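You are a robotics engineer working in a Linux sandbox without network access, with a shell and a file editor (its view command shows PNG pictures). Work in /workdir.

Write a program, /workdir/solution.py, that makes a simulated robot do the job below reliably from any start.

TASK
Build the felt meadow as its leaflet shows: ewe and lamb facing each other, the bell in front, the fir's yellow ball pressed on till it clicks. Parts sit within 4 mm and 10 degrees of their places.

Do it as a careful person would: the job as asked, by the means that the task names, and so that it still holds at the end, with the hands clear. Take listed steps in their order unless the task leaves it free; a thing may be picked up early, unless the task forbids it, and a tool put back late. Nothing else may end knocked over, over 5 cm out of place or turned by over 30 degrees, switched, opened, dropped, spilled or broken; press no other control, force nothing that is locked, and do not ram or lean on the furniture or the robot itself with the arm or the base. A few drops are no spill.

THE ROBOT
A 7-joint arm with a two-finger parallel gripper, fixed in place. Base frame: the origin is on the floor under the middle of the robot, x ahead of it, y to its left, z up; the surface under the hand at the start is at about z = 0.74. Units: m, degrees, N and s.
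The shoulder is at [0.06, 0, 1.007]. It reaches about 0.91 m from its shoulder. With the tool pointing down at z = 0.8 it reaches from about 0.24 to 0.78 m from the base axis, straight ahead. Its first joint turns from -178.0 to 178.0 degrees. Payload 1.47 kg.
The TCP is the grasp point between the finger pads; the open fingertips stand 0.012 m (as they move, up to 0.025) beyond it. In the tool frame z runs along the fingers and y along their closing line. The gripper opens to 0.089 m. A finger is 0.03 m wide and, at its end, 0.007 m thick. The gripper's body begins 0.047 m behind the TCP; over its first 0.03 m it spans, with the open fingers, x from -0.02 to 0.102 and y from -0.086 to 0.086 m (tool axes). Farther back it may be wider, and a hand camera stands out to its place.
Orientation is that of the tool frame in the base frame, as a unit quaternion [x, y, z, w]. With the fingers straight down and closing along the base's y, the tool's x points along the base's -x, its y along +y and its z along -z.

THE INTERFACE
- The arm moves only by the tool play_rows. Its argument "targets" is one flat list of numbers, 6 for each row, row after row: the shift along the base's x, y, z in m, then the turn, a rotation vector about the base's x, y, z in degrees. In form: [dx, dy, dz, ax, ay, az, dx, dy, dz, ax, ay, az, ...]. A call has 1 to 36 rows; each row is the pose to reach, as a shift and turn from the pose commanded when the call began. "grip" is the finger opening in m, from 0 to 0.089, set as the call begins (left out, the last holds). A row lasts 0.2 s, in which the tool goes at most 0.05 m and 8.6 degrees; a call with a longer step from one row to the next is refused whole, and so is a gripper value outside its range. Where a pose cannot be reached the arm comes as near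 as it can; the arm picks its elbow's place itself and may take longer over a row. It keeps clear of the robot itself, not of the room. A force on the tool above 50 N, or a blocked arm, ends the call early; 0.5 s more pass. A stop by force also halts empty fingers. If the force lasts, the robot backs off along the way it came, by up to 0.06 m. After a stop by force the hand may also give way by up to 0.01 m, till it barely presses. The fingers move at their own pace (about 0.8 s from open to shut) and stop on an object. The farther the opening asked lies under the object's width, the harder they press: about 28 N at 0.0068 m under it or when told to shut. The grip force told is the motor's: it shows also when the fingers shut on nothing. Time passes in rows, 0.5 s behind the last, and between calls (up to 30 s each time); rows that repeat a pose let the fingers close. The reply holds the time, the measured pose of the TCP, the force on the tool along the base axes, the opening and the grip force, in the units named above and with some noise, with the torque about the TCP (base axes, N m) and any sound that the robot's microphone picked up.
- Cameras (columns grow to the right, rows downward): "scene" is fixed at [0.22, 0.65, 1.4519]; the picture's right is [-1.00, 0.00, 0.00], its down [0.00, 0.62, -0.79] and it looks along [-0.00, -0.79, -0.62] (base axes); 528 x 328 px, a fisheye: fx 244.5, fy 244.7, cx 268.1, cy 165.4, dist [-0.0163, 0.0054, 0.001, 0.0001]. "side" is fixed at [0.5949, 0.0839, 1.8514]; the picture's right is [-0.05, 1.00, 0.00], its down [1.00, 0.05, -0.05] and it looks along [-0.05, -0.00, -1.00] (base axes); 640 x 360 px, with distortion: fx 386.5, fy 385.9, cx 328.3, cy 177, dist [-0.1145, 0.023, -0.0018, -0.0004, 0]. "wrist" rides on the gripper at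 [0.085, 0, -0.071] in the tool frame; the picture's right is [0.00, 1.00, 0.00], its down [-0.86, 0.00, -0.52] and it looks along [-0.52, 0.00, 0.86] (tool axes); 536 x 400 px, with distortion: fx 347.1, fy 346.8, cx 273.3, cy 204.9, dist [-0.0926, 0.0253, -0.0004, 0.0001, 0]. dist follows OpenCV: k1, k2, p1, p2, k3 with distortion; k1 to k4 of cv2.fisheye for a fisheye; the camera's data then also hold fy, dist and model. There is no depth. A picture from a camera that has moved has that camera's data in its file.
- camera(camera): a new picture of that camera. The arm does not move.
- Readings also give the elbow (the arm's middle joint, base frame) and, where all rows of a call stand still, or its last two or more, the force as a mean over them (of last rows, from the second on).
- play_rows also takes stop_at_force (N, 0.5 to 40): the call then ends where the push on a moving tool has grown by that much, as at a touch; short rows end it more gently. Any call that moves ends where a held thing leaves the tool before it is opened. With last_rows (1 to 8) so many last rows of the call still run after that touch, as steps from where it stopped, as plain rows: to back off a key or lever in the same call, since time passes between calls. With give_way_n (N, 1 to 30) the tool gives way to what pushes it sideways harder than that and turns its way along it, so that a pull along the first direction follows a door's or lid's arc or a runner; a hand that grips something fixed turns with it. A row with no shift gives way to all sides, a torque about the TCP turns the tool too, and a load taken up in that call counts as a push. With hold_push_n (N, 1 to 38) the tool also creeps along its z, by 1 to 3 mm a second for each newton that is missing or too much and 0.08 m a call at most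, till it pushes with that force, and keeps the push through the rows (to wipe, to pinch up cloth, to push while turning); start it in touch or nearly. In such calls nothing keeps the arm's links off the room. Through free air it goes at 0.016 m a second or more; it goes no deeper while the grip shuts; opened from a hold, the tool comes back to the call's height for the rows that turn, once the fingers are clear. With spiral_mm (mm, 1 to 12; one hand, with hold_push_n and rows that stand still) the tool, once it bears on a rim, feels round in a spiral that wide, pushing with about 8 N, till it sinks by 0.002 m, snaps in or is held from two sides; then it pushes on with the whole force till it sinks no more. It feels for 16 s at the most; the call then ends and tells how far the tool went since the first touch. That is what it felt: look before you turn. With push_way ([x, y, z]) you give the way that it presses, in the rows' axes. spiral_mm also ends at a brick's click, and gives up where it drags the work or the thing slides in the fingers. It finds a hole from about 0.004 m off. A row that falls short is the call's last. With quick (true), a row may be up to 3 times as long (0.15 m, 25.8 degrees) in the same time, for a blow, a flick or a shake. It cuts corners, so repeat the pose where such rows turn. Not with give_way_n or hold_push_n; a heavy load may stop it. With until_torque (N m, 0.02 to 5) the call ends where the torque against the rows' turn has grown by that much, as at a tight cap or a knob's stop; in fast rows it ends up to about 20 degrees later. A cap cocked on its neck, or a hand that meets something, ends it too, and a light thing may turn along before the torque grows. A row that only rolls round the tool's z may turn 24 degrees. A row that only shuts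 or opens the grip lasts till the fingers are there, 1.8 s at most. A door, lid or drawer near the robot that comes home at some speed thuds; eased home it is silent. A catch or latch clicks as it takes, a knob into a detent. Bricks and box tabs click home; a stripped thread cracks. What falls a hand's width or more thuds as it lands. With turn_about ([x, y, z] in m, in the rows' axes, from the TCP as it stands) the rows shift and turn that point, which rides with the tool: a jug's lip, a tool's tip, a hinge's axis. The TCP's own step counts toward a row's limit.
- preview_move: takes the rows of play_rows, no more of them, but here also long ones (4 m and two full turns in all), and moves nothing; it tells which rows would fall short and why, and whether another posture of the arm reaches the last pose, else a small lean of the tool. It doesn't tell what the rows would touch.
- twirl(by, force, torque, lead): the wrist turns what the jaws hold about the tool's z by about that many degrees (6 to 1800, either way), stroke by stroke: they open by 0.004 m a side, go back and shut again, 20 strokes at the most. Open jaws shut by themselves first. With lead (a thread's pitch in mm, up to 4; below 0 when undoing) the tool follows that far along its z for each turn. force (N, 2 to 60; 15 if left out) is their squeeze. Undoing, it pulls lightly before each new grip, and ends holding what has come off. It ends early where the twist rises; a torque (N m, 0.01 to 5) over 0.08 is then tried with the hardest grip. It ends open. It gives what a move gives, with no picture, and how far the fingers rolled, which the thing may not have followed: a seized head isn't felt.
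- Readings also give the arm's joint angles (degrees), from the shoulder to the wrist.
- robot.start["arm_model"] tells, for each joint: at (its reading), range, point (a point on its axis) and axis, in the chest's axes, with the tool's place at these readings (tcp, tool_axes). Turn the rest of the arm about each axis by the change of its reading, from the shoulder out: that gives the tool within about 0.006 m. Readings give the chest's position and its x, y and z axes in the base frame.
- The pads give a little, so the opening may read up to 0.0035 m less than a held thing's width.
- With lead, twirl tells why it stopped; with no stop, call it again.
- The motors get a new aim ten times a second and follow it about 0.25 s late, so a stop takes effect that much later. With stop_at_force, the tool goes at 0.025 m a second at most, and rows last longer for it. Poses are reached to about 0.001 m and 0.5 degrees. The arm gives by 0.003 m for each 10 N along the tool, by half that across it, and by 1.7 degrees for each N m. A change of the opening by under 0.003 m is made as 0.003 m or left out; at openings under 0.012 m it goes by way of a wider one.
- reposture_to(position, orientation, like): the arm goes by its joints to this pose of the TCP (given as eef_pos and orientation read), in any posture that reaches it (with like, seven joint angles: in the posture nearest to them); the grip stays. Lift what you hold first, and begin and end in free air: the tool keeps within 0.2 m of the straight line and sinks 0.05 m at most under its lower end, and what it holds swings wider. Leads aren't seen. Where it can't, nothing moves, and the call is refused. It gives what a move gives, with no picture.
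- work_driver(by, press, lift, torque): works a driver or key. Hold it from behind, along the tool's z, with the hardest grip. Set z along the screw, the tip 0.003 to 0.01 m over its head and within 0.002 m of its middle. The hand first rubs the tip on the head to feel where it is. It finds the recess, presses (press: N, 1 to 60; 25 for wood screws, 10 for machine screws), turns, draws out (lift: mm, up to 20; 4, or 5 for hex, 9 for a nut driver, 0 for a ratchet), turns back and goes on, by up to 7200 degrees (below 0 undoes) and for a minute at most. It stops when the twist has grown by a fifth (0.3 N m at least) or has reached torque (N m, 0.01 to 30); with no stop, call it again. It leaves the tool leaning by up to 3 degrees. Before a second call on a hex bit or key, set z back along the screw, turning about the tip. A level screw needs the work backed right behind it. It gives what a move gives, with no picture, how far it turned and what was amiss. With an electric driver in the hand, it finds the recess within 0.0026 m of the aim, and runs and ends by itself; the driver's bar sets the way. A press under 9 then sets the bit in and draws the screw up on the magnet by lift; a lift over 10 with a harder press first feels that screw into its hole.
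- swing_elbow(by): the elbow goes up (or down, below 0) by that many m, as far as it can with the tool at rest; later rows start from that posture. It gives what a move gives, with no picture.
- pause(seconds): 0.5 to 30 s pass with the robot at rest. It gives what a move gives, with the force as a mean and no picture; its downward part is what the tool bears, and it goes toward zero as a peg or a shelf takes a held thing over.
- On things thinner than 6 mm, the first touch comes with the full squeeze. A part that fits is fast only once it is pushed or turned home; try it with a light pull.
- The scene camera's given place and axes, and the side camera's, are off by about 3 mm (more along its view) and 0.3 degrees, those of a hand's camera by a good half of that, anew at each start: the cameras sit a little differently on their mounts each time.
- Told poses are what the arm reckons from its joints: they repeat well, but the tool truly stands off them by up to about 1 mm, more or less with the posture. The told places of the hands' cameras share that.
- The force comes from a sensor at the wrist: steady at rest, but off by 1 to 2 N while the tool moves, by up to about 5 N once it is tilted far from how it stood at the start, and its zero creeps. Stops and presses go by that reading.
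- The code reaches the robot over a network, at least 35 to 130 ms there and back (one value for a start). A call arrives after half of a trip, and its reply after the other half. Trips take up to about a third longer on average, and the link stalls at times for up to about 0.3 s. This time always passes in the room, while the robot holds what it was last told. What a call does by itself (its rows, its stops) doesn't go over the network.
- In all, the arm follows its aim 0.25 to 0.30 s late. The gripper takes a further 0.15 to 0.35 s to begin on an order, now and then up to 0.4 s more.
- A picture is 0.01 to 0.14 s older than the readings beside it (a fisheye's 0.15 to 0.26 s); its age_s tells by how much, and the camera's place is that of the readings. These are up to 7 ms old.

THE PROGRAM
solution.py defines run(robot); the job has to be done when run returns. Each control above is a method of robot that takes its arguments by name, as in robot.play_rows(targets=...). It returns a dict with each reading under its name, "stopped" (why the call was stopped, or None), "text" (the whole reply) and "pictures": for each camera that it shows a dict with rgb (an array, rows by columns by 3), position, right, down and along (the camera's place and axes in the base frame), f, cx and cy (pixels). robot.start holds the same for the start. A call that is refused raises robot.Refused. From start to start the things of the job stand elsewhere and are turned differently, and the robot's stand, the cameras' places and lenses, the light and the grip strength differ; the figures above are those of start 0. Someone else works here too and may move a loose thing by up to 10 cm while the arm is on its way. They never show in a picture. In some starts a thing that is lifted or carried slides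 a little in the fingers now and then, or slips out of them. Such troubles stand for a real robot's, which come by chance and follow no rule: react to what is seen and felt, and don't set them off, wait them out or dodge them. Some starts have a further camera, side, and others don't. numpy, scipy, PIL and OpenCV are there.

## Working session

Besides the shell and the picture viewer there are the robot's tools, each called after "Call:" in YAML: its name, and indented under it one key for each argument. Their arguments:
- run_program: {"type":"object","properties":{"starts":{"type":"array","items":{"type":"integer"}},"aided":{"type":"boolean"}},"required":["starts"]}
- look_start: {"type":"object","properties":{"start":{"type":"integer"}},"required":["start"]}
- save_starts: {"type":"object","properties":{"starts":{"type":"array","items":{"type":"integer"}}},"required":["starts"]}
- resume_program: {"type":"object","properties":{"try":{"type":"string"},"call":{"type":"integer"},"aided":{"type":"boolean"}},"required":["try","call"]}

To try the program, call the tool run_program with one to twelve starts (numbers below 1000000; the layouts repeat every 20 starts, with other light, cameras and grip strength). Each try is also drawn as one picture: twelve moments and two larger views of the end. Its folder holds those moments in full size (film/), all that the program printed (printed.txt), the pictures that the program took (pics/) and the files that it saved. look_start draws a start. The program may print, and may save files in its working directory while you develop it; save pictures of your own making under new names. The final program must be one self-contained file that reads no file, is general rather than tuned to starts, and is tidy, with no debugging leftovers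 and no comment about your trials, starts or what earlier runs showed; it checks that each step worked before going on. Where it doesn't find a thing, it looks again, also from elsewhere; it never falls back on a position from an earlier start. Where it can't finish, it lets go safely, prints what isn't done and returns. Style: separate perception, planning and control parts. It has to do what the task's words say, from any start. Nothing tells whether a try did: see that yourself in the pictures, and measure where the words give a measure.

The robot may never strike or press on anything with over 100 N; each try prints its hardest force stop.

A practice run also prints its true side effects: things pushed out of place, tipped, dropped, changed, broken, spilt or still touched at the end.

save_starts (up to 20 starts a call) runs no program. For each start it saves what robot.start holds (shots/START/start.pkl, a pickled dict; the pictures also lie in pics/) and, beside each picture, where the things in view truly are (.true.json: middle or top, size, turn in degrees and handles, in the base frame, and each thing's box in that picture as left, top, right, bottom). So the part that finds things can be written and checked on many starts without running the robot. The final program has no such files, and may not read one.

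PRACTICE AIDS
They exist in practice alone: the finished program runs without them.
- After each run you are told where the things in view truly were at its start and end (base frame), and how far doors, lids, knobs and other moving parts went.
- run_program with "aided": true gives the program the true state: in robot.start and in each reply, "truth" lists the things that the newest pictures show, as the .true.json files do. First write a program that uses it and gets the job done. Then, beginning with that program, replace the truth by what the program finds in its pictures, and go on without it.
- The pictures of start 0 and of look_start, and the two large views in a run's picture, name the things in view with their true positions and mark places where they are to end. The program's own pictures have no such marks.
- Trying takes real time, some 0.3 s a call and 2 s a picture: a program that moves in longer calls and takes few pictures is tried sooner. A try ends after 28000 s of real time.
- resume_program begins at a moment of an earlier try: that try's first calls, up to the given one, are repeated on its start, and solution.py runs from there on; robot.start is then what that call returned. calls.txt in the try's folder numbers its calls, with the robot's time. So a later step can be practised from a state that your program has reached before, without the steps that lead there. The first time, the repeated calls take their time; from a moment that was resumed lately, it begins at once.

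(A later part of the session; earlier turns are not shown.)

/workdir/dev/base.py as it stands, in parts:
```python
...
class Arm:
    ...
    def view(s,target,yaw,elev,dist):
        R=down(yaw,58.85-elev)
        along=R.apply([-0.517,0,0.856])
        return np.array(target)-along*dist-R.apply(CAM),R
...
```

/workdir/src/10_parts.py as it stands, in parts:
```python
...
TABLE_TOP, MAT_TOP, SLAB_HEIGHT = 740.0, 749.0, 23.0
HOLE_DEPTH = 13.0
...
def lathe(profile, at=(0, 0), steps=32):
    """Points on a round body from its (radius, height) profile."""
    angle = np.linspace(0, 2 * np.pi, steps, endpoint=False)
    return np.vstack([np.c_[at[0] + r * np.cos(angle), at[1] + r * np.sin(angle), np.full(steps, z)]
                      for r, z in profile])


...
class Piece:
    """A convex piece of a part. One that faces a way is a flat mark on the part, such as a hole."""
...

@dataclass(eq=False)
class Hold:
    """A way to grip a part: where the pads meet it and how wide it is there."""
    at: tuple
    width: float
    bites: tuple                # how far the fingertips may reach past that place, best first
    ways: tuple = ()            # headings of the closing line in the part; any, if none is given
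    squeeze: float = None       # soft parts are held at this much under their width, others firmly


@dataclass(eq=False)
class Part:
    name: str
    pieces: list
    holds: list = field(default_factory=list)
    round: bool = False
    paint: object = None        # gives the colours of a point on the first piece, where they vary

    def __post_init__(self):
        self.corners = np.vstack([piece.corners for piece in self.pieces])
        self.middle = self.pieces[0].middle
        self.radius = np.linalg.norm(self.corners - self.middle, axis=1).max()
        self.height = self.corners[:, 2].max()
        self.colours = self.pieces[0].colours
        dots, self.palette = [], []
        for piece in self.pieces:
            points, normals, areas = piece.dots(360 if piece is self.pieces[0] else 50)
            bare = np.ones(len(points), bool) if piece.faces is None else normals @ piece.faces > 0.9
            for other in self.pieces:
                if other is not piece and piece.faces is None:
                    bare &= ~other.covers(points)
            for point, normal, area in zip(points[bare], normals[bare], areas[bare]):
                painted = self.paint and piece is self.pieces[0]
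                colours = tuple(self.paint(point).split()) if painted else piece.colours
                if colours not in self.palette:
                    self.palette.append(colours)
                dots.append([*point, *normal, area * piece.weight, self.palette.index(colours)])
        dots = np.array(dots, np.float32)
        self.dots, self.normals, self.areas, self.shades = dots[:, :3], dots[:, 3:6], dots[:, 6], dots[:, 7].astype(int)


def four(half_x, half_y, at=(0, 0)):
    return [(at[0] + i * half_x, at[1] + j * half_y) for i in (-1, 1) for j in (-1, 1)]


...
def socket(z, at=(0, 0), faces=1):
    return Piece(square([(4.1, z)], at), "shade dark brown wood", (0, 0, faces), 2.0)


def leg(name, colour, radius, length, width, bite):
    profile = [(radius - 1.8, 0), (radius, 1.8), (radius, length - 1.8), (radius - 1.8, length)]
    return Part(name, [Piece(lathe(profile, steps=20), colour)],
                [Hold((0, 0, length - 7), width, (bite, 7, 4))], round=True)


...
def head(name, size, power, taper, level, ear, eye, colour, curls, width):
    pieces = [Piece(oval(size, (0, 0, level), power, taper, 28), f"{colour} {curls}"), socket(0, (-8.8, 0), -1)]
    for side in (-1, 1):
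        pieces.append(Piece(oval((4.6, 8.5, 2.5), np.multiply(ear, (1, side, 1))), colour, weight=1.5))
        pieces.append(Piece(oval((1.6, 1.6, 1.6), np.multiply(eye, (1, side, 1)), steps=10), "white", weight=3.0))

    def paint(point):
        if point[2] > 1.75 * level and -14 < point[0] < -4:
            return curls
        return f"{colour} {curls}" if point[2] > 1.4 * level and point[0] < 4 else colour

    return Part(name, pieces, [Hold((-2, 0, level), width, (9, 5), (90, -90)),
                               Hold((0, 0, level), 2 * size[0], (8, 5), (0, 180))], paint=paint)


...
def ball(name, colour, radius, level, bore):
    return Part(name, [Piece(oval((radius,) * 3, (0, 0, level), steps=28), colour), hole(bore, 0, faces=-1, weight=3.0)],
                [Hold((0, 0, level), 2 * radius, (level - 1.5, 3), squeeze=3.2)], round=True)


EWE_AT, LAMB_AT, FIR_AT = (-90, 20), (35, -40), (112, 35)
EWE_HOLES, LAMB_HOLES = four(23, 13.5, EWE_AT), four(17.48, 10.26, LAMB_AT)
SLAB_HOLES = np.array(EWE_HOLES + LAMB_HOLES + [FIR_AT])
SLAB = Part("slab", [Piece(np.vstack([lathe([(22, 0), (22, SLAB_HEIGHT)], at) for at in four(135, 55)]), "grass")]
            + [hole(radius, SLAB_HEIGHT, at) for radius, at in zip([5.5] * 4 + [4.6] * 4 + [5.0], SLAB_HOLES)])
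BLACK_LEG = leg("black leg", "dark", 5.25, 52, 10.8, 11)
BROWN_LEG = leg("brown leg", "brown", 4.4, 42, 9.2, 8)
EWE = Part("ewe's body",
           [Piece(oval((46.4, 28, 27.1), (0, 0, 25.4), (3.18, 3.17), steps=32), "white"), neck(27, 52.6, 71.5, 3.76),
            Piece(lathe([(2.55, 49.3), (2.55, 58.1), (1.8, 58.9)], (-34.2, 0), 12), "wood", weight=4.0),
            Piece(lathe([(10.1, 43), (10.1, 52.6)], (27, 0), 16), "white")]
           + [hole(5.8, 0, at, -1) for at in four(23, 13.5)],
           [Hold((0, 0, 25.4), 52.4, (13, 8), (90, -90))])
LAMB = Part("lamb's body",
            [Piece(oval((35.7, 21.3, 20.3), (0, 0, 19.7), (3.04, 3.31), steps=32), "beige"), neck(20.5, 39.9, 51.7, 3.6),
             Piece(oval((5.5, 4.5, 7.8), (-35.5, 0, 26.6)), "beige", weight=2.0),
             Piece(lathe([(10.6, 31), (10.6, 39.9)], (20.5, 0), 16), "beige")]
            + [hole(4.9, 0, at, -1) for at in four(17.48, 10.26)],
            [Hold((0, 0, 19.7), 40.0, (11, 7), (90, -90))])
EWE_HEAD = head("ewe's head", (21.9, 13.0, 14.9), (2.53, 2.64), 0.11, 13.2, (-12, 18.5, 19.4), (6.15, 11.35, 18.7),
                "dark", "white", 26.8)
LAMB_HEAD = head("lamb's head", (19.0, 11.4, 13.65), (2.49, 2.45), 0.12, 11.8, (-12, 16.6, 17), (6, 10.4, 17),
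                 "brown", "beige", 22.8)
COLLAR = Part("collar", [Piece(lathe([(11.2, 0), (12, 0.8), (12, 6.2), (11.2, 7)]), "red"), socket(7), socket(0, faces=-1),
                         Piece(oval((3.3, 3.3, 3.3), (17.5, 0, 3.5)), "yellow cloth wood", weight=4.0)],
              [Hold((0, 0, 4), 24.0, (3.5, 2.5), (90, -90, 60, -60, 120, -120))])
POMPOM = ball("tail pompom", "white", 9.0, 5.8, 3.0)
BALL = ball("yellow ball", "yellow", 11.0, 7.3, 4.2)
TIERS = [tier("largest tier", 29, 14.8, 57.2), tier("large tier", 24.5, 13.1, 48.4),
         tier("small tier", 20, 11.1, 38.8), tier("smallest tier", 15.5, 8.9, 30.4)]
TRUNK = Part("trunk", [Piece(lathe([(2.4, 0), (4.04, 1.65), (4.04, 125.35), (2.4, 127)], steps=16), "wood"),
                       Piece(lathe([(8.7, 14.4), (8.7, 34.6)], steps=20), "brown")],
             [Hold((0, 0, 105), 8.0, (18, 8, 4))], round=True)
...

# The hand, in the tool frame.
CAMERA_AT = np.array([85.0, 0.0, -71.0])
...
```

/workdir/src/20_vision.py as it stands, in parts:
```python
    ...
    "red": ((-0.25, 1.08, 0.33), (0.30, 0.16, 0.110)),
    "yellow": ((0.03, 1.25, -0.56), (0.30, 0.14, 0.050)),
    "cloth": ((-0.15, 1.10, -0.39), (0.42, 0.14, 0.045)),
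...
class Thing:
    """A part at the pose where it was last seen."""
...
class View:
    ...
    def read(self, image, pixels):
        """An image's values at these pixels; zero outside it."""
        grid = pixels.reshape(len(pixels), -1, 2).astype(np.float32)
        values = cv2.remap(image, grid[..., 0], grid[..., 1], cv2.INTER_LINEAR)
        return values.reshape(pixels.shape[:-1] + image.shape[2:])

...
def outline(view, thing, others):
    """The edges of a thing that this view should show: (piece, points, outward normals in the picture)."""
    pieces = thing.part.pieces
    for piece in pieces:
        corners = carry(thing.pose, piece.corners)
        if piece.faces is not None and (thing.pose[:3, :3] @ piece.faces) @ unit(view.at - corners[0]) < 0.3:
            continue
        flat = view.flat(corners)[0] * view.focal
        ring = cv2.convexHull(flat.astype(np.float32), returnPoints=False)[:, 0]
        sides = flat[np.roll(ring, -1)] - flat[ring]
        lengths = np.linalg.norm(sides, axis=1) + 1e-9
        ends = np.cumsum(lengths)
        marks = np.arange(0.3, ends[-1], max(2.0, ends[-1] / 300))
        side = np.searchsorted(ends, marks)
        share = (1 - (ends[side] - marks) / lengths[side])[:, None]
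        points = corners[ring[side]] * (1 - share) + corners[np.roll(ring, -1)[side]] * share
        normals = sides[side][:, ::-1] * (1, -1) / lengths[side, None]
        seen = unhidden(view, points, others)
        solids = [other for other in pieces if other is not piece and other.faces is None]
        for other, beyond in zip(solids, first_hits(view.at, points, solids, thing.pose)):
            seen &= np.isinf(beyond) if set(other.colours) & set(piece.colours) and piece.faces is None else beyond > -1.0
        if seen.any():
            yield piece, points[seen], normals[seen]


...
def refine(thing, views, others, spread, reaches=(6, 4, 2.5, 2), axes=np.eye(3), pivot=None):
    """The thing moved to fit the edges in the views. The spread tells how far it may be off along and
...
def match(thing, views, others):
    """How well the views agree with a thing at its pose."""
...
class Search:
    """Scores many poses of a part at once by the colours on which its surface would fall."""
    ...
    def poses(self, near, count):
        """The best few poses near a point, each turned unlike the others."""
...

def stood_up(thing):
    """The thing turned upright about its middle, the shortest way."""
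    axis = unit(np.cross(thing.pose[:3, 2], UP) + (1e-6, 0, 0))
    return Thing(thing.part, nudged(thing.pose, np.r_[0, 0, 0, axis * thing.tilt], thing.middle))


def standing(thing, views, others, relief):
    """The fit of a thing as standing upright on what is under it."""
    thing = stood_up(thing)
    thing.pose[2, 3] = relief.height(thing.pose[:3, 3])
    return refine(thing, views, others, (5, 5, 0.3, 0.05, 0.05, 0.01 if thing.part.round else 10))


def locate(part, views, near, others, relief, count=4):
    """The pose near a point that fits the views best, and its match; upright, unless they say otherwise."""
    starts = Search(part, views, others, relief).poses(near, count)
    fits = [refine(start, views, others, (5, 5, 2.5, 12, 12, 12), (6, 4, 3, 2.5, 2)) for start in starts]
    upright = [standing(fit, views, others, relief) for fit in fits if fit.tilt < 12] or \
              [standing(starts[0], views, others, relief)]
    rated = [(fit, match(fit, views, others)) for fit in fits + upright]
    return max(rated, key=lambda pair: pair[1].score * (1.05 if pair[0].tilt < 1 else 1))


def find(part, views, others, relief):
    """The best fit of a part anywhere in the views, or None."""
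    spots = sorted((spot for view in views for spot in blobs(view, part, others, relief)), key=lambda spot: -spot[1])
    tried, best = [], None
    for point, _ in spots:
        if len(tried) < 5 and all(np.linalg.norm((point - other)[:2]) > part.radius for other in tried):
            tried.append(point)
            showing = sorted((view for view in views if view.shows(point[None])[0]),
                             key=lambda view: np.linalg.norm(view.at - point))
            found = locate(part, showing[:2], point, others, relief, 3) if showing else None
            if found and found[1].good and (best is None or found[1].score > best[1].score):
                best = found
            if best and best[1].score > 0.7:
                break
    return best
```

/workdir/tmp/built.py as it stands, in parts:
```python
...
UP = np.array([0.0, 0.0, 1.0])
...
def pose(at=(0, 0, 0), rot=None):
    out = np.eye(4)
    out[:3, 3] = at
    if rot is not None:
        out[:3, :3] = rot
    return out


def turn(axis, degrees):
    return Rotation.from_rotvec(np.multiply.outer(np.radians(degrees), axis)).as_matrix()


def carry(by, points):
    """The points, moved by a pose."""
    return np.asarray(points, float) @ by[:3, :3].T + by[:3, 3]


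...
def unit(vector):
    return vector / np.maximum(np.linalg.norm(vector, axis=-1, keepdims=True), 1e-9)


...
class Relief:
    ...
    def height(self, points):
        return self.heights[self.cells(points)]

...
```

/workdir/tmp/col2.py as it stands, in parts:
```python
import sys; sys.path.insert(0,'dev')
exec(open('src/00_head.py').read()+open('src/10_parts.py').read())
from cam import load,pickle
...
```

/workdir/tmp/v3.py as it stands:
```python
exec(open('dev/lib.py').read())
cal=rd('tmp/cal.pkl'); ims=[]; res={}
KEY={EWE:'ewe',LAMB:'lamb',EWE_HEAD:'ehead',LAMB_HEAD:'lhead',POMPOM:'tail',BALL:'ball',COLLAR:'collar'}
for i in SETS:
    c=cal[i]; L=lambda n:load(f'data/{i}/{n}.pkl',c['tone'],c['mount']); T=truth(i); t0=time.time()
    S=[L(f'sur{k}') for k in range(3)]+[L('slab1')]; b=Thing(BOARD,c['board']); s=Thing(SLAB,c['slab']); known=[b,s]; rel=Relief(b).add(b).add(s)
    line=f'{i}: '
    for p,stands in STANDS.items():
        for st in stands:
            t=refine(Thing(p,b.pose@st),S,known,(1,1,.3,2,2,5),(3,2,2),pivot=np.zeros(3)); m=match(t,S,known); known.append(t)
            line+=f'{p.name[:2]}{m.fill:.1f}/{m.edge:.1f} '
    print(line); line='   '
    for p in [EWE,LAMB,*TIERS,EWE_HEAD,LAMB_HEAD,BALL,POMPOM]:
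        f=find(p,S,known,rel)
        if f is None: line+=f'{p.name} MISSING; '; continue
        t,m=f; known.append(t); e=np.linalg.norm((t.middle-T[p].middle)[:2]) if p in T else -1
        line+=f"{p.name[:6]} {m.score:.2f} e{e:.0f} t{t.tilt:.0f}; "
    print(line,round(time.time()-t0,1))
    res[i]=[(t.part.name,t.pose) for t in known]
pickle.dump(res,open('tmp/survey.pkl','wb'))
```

View /workdir/tmp/a.png

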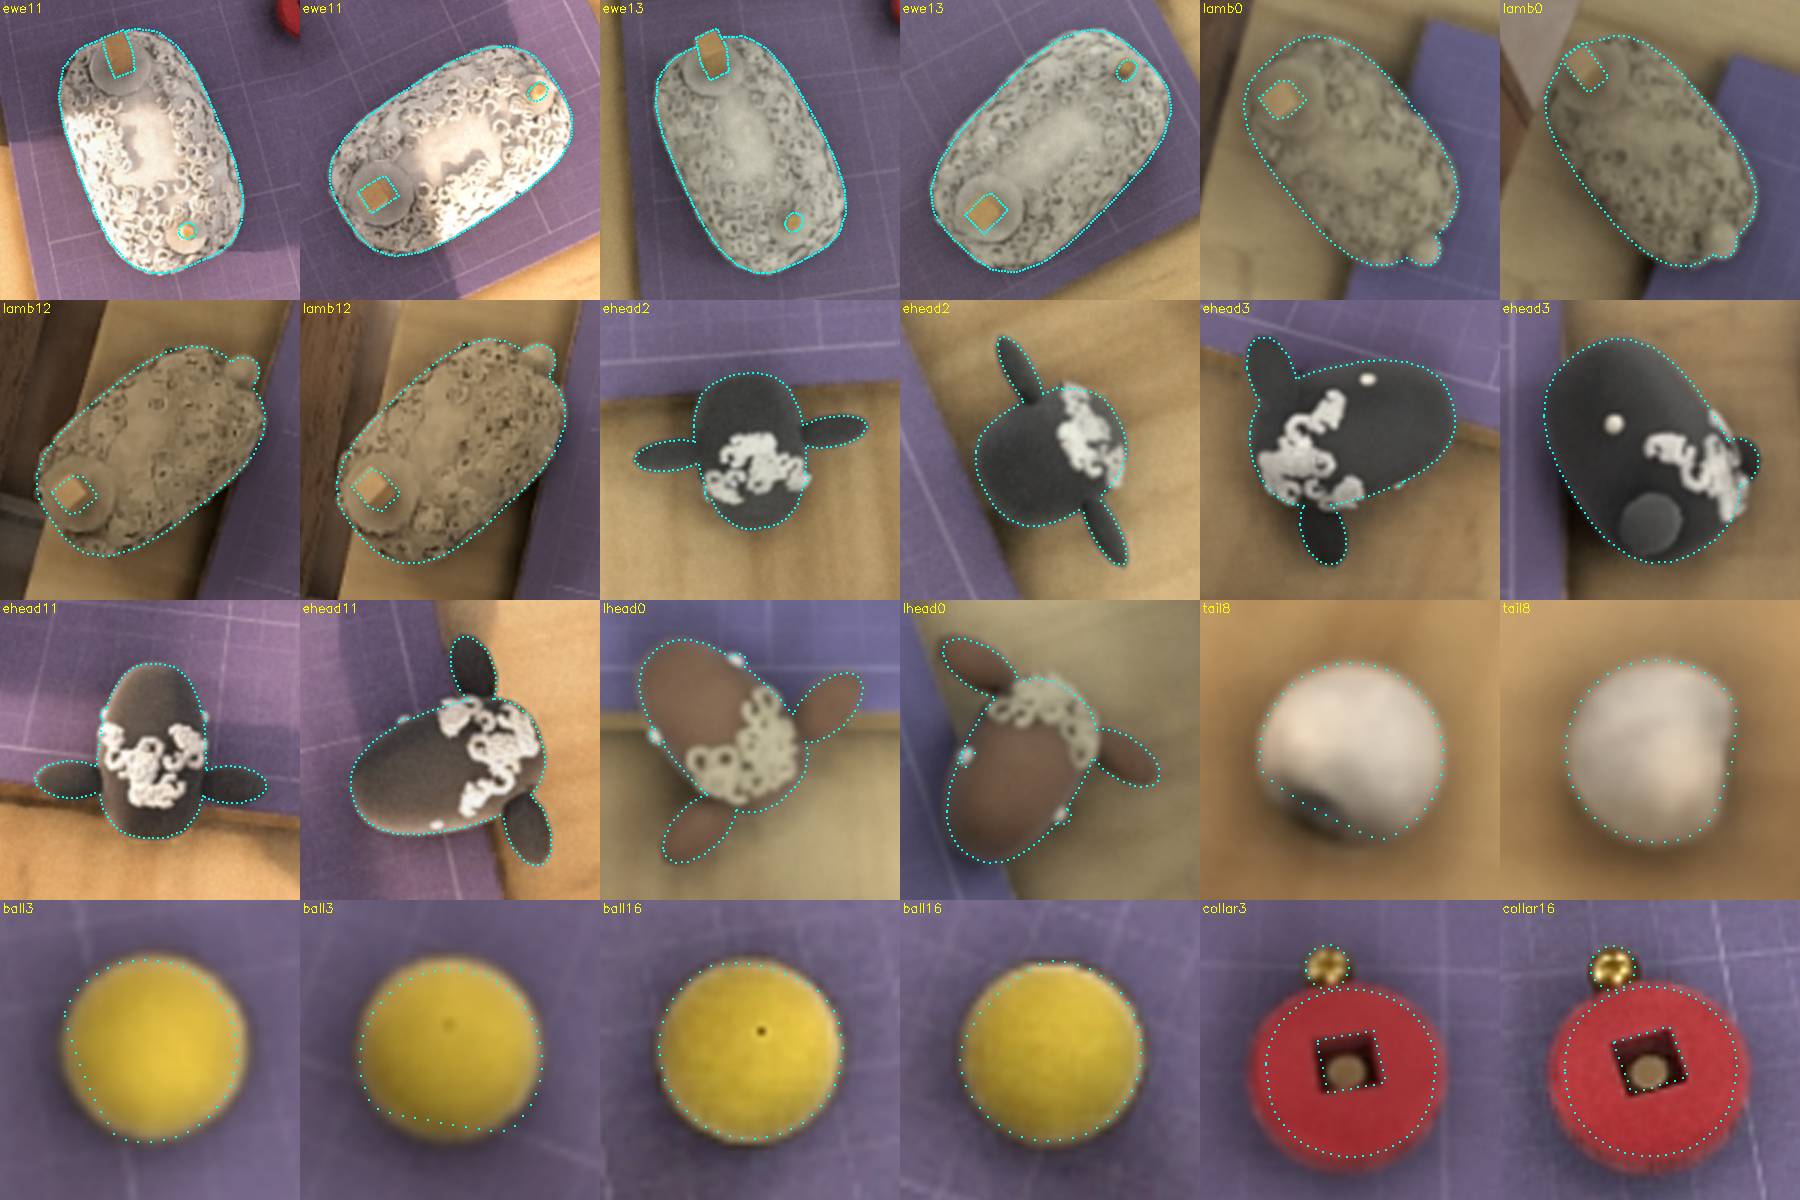

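```bash
cd /workdir; python3 - <<'E'
s=open('src/10_parts.py').read()
s=s.replace('lathe([(11.2, 0), (12, 0.8), (12, 6.2), (11.2, 7)]), "red"), socket(7)','lathe([(12.6, 0), (13.8, 1.4), (13.8, 6.6), (12.6, 8)]), "red"), socket(8)')
s=s.replace('(17.5, 0, 3.5)','(17.7, 0, 4)').replace('[Hold((0, 0, 4), 24.0, (3.5, 2.5), (90, -90, 60, -60, 120, -120))])','[Hold((0, 0, 5), 24.0, (4.5, 3), (90, -90, 70, -70, 110, -110))], reversible=True)')
s=s.replace('ball("yellow ball", "yellow", 11.0','ball("yellow ball", "yellow cloth", 11.0').replace('(6.15, 11.35, 18.7)','(6.15, 11.0, 18.7)').replace('(6, 10.4, 17)','(6, 9.9, 17)')
s=s.replace('''    round: bool = False
''','''    round: bool = False
    reversible: bool = False    # the same when turned over
''').replace('(bite, 7, 4))], round=True)','(bite, 7, 4))], round=True, reversible=True)')
s=s.replace('''    return Part(name, pieces, [Hold((-2, 0, level), width, (9, 5), (90, -90)),
                               Hold((0, 0, level), 2 * size[0], (8, 5), (0, 180))], paint=paint)''','''    cheeks = Hold((-1, 0, level), width, (9, 5), (90, -90))
    ends = Hold((0, 0, level), 2 * size[0], (8, 5), (0, 180))
    brow = Hold((3, 0, level + 2), width - 0.7, (7, 4), (90, -90))
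    ears = Hold((ear[0], 0, ear[2]), 2 * (ear[1] + 8.7), (7,), (90, -90))
    return Part(name, pieces, [cheeks, ends, brow, ears], paint=paint)''')
s=s.replace('''SLAB = Part("slab", [Piece(np.vstack([lathe([(22, 0), (22, SLAB_HEIGHT)], at) for at in four(135, 55)]), "grass")]
''','''SLAB = Part("slab", [Piece(np.vstack([lathe([(22, 22.5), (22, SLAB_HEIGHT)], at, 16) for at in four(135, 55)]), "grass", weight=0.3),
                     Piece(np.vstack([lathe([(25, 0), (25, 22)], at, 16) for at in four(135, 55)]), "grass wood brown", weight=0)]
''')
s=s.replace('''# The hand, in the tool frame.''','''
@dataclass(eq=False)
class Seat:
    """A place that the leaflet gives to a part."""
    part: Part
    base: Part
    at: np.ndarray              # the part's pose on its base
    depth: float                # how far it sinks after it first meets the base
    enough: float               # how far in it must be before it may be let go
    mouth: tuple = (0, 0, 0)    # the point of the part that meets the base


SEATS = [
    *(Seat(BLACK_LEG, SLAB, pose((*at, SLAB_HEIGHT - HOLE_DEPTH)), HOLE_DEPTH, 6) for at in EWE_HOLES),
    *(Seat(BROWN_LEG, SLAB, pose((*at, SLAB_HEIGHT - HOLE_DEPTH)), HOLE_DEPTH, 6) for at in LAMB_HOLES),
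    Seat(EWE, SLAB, pose((*EWE_AT, 53)), 9, 6),
    Seat(LAMB, SLAB, pose((*LAMB_AT, 43), turn(UP, 180)), 9, 6),
    Seat(POMPOM, EWE, pose((-34.2, 0, 49.3)), 9.6, 6),
    Seat(COLLAR, EWE, pose((27, 0, 52.6)), 18.9, 10),
    Seat(EWE_HEAD, EWE, pose((35.8, 0, 60.6)), 10.9, 7, (-8.8, 0, 0)),
    Seat(LAMB_HEAD, LAMB, pose((29.3, 0, 39.9)), 11.8, 7, (-8.8, 0, 0)),
    Seat(TRUNK, SLAB, pose((*FIR_AT, SLAB_HEIGHT - HOLE_DEPTH)), HOLE_DEPTH, 9),
    *(Seat(part, TRUNK, pose((0, 0, z)), 127 - z, 22) for part, z in zip(TIERS, (36.5, 56.5, 76.5, 96.5))),
    Seat(BALL, TRUNK, pose((0, 0, 117)), 10, 3),
]

# The hand, in the tool frame.''')
open('src/10_parts.py','w').write(s)
s=open('src/20_vision.py').read()
s=s.replace("if set(other.colours) & set(piece.colours) and piece.faces is None else beyond > -1.0","if other.colours[0] == piece.colours[0] else beyond > -1.0")
s=s.replace('''    for piece in pieces:
        corners = carry(thing.pose, piece.corners)
        if piece.faces is not None and (thing.pose[:3, :3] @ piece.faces) @ unit(view.at - corners[0]) < 0.3:
            continue''','''    for piece in pieces:
        corners = carry(thing.pose, piece.corners)
        turned_away = piece.faces is not None and (thing.pose[:3, :3] @ piece.faces) @ unit(view.at - corners[0]) < 0.3
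        if turned_away or not piece.weight:
            continue''')
s=s.replace("for other in pieces if other is not piece and other.faces is None]","for other in pieces if other is not piece and other.faces is None and other.weight]")
s=s.replace("""    "yellow": ((0.03, 1.25, -0.56), (0.30, 0.14, 0.050)),""","""    "yellow": ((0.03, 1.12, -0.52), (0.30, 0.22, 0.075)),""")
a=s.index("def locate("); b=s.index("def find(")
s=s[:a]+'''def locate(part, views, near, others, relief, count=4):
    """The pose near a point that fits the views best, and its match; upright, unless they say otherwise."""
    starts = Search(part, views, others, relief).poses(near, count)
    fits = [right_way_up(refine(start, views, others, (5, 5, 2.5, 12, 12, 12), (6, 4, 3, 2.5, 2))) for start in starts]
    rated = [(fit, match(fit, views, others)) for fit in fits]
    best, rating = max(rated, key=lambda pair: pair[1].score * (1.04 if pair[0].tilt < 10 else 1))
    if best.tilt < (30 if part.holds[0].squeeze else 6) and abs(best.pose[2, 3] - relief.height(best.pose[:3, 3])) < 3:
        return standing(best, views[-1:], others, relief), rating
    return best, rating


'''+s[b:]
s=s.replace('''def stood_up(thing):''','''def turned_over(thing):
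    return Thing(thing.part, thing.pose @ pose((0, 0, thing.part.height), turn([1.0, 0, 0], 180)))


def right_way_up(thing):
    return turned_over(thing) if thing.part.reversible and thing.tilt > 90 else thing


def stood_up(thing):''')
open('src/20_vision.py','w').write(s)
E
python3 tmp/v3.py | grep -v ^[0-9] | cut -c1-260;  python3 tmp/v4.py ehead,lhead,tail,ball,collar tail8 ball3 ball16 collar3 collar16 lhead0 ehead3
```

```text
   ewe's  0.85 e2 t0; lamb's 0.45 e3 t66; larges 0.86 e2 t0; large  0.90 e1 t0; small  0.78 e2 t0; smalle 0.71 e2 t0; ewe's  0.80 e1 t0; lamb's 0.68 e1 t23; yellow 0.92 e2 t0; tail p 0.93 e2 t0;  3.9
   ewe's  0.83 e1 t0; lamb's 0.69 e1 t0; larges 0.89 e0 t0; large  0.89 e1 t0; small  0.86 e1 t27; smalle 0.78 e1 t0; ewe's  0.76 e3 t64; lamb's 0.83 e2 t0; yellow 0.90 e-1 t0; tail p 0.94 e1 t0;  4.2
   ewe's  0.86 e1 t0; lamb's 0.79 e0 t0; larges 0.91 e1 t0; large  0.89 e1 t0; small  0.85 e2 t0; smalle 0.81 e1 t0; ewe's  0.83 e2 t51; lamb's 0.81 e1 t0; yellow 0.93 e-1 t0; tail p 0.94 e1 t0;  3.0
   ewe's  0.85 e2 t0; lamb's 0.43 e23 t81; larges 0.89 e2 t0; large  0.92 e2 t0; small  0.84 e-1 t16; smalle 0.76 e-1 t0; ewe's  0.90 e3 t51; lamb's 0.87 e2 t0; yellow 0.92 e-1 t0; tail p 0.88 e2 t0;  3.0
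   ewe's  0.87 e1 t0; lamb's 0.72 e0 t0; larges 0.94 e1 t0; large  0.91 e0 t0; small  0.91 e0 t21; smalle 0.79 e-1 t0; ewe's  0.85 e1 t9; lamb's 0.76 e1 t16; yellow 0.92 e-1 t78; tail p 0.93 e1 t0;  3.4
   ewe's  0.87 e1 t0; lamb's 0.83 e1 t0; larges 0.89 e2 t0; large  0.92 e3 t0; small  0.84 e2 t0; smalle 0.73 e2 t0; ewe's  0.87 e1 t0; lamb's 0.83 e1 t0; yellow 0.89 e-1 t67; tail p 0.90 e2 t0;  3.3
   ewe's  0.84 e1 t0; lamb's 0.77 e1 t2; larges 0.89 e-1 t0; large  0.91 e-1 t0; small  0.88 e-1 t0; smalle 0.80 e-1 t0; ewe's  0.71 e1 t0; lamb's 0.84 e1 t0; yellow 0.87 e-1 t0; tail p 0.94 e1 t0;  3.2
   ewe's  0.92 e1 t0; lamb's 0.68 e2 t10; larges 0.94 e-1 t0; large  0.94 e-1 t0; small  0.92 e-1 t0; smalle 0.86 e-1 t0; ewe's  0.84 e1 t0; lamb's 0.82 e1 t0; yellow 0.87 e-1 t0; tail p 0.93 e1 t0;  4.3
   ewe's  0.51 e2 t9; lamb's 0.76 e3 t0; larges 0.84 e2 t0; large  0.82 e3 t0; small  0.80 e-1 t3; smalle 0.74 e-1 t0; ewe's  0.75 e2 t8; lamb's 0.79 e2 t0; yellow 0.88 e-1 t0; tail p 0.93 e2 t0;  3.0
   ewe's  0.89 e2 t0; lamb's 0.71 e1 t19; larges 0.94 e1 t0; large  0.91 e1 t16; small  0.92 e1 t0; smalle 0.83 e1 t0; ewe's  0.85 e0 t0; lamb's 0.89 e2 t0; yellow 0.93 e-1 t64; tail p 0.90 e1 t0;  2.9
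   ewe's  0.88 e1 t0; lamb's 0.87 e2 t0; larges 0.95 e2 t0; large  0.95 e2 t0; small  0.92 e1 t0; smalle 0.86 e2 t0; ewe's  0.89 e1 t0; lamb's 0.80 e1 t17; yellow 0.92 e-1 t0; tail p 0.97 e1 t0;  3.1
ehead: [0] 0.96/0.69 t0/0 y-0 z0.3; [2] 0.97/0.89 t64/62 y2 z4.0; [3] 0.96/0.87 t51/51 y0 z0.7; [4] 0.95/0.78 t49/48 y-3 z-2.7; [6] 0.96/0.88 t0/0 y0 z-0.3; [8] 0.97/0.90 t0/0 y1 z0.2; [11] 0.91/0.83 t0/0 y1 z-0.2; [12] 0.97/0.88 t0/0 y0 z-0.2; [13] 0.95/0.81 t0/0 y-0 z-9.0; [16] 0.96/0.90 t0/0 y0 z0.1; [19] 0.97/0.88 t0/0 y-0 z0.3;  0.52
lhead: [0] 0.97/0.77 t22/24 y-1 z-2.8; [2] 0.96/0.93 t0/0 y0 z0.2; [3] 0.96/0.91 t0/0 y-0 z0.4; [4] 0.96/0.90 t0/0 y0 z0.0; [6] 0.94/0.86 t16/17 y-0 z-3.9; [8] 0.94/0.92 t0/0 y-0 z0.1; [11] 0.95/0.92 t0/0 y0 z-0.3; [12] 0.95/0.91 t0/0 y-0 z-0.2; [13] 0.94/0.87 t0/0 y0 z0.4; [16] 0.94/0.95 t0/0 y-0 z0.1; [19] 0.96/0.84 t18/18 y-0 z-4.9;  0.49
tail: [0] 0.98/0.84 t0/0 y0 z0.3; [2] 0.99/0.93 t0/0 y0 z0.3; [3] 0.99/0.96 t0/0 y0 z0.4; [4] 0.98/0.87 t0/0 y0 z0.0; [6] 0.98/0.98 t0/0 y0 z-0.3; [8] 0.96/0.89 t79/94 y0 z-2.1; [11] 0.98/0.95 t0/0 y0 z-0.3; [12] 0.99/0.99 t0/0 y0 z-0.2; [13] 0.98/0.82 t0/0 y0 z0.4; [16] 0.98/0.95 t0/0 y0 z0.1; [19] 0.99/0.97 t0/0 y0 z0.2;  0.18
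ball: [0] 0.95/0.99 t0/0 y0 z0.3; [3] 0.95/0.99 t0/-1 y0 z0.4; [4] 0.95/0.98 t0/-1 y0 z0.0; [6] 0.95/0.91 t0/-1 y0 z-0.3; [8] 0.95/0.97 t0/-1 y0 z0.1; [11] 0.94/0.96 t0/-1 y0 z-0.3; [12] 0.95/0.98 t0/-1 y0 z-0.2; [16] 0.95/0.98 t0/-1 y0 z0.1; [19] 0.95/0.98 t0/-1 y0 z0.2;  0.19
collar: [0] 0.90/0.82 t1/0 y-0 z7.2; [2] 0.92/0.84 t1/0 y-0 z7.2; [3] 0.91/0.84 t2/0 y0 z7.3; [4] 0.90/0.83 t2/0 y-0 z7.0; [6] 0.91/0.89 t2/0 y-1 z6.6; [8] 0.90/0.83 t1/0 y-0 z7.0; [11] 0.91/0.87 t2/0 y0 z6.4; [12] 0.93/0.85 t2/0 y-0 z6.8; [13] 0.91/0.83 t2/0 y0 z7.6; [16] 0.91/0.88 t2/0 y-0 z7.1; [19] 0.93/0.87 t3/0 y0 z7.0;  0.02
```

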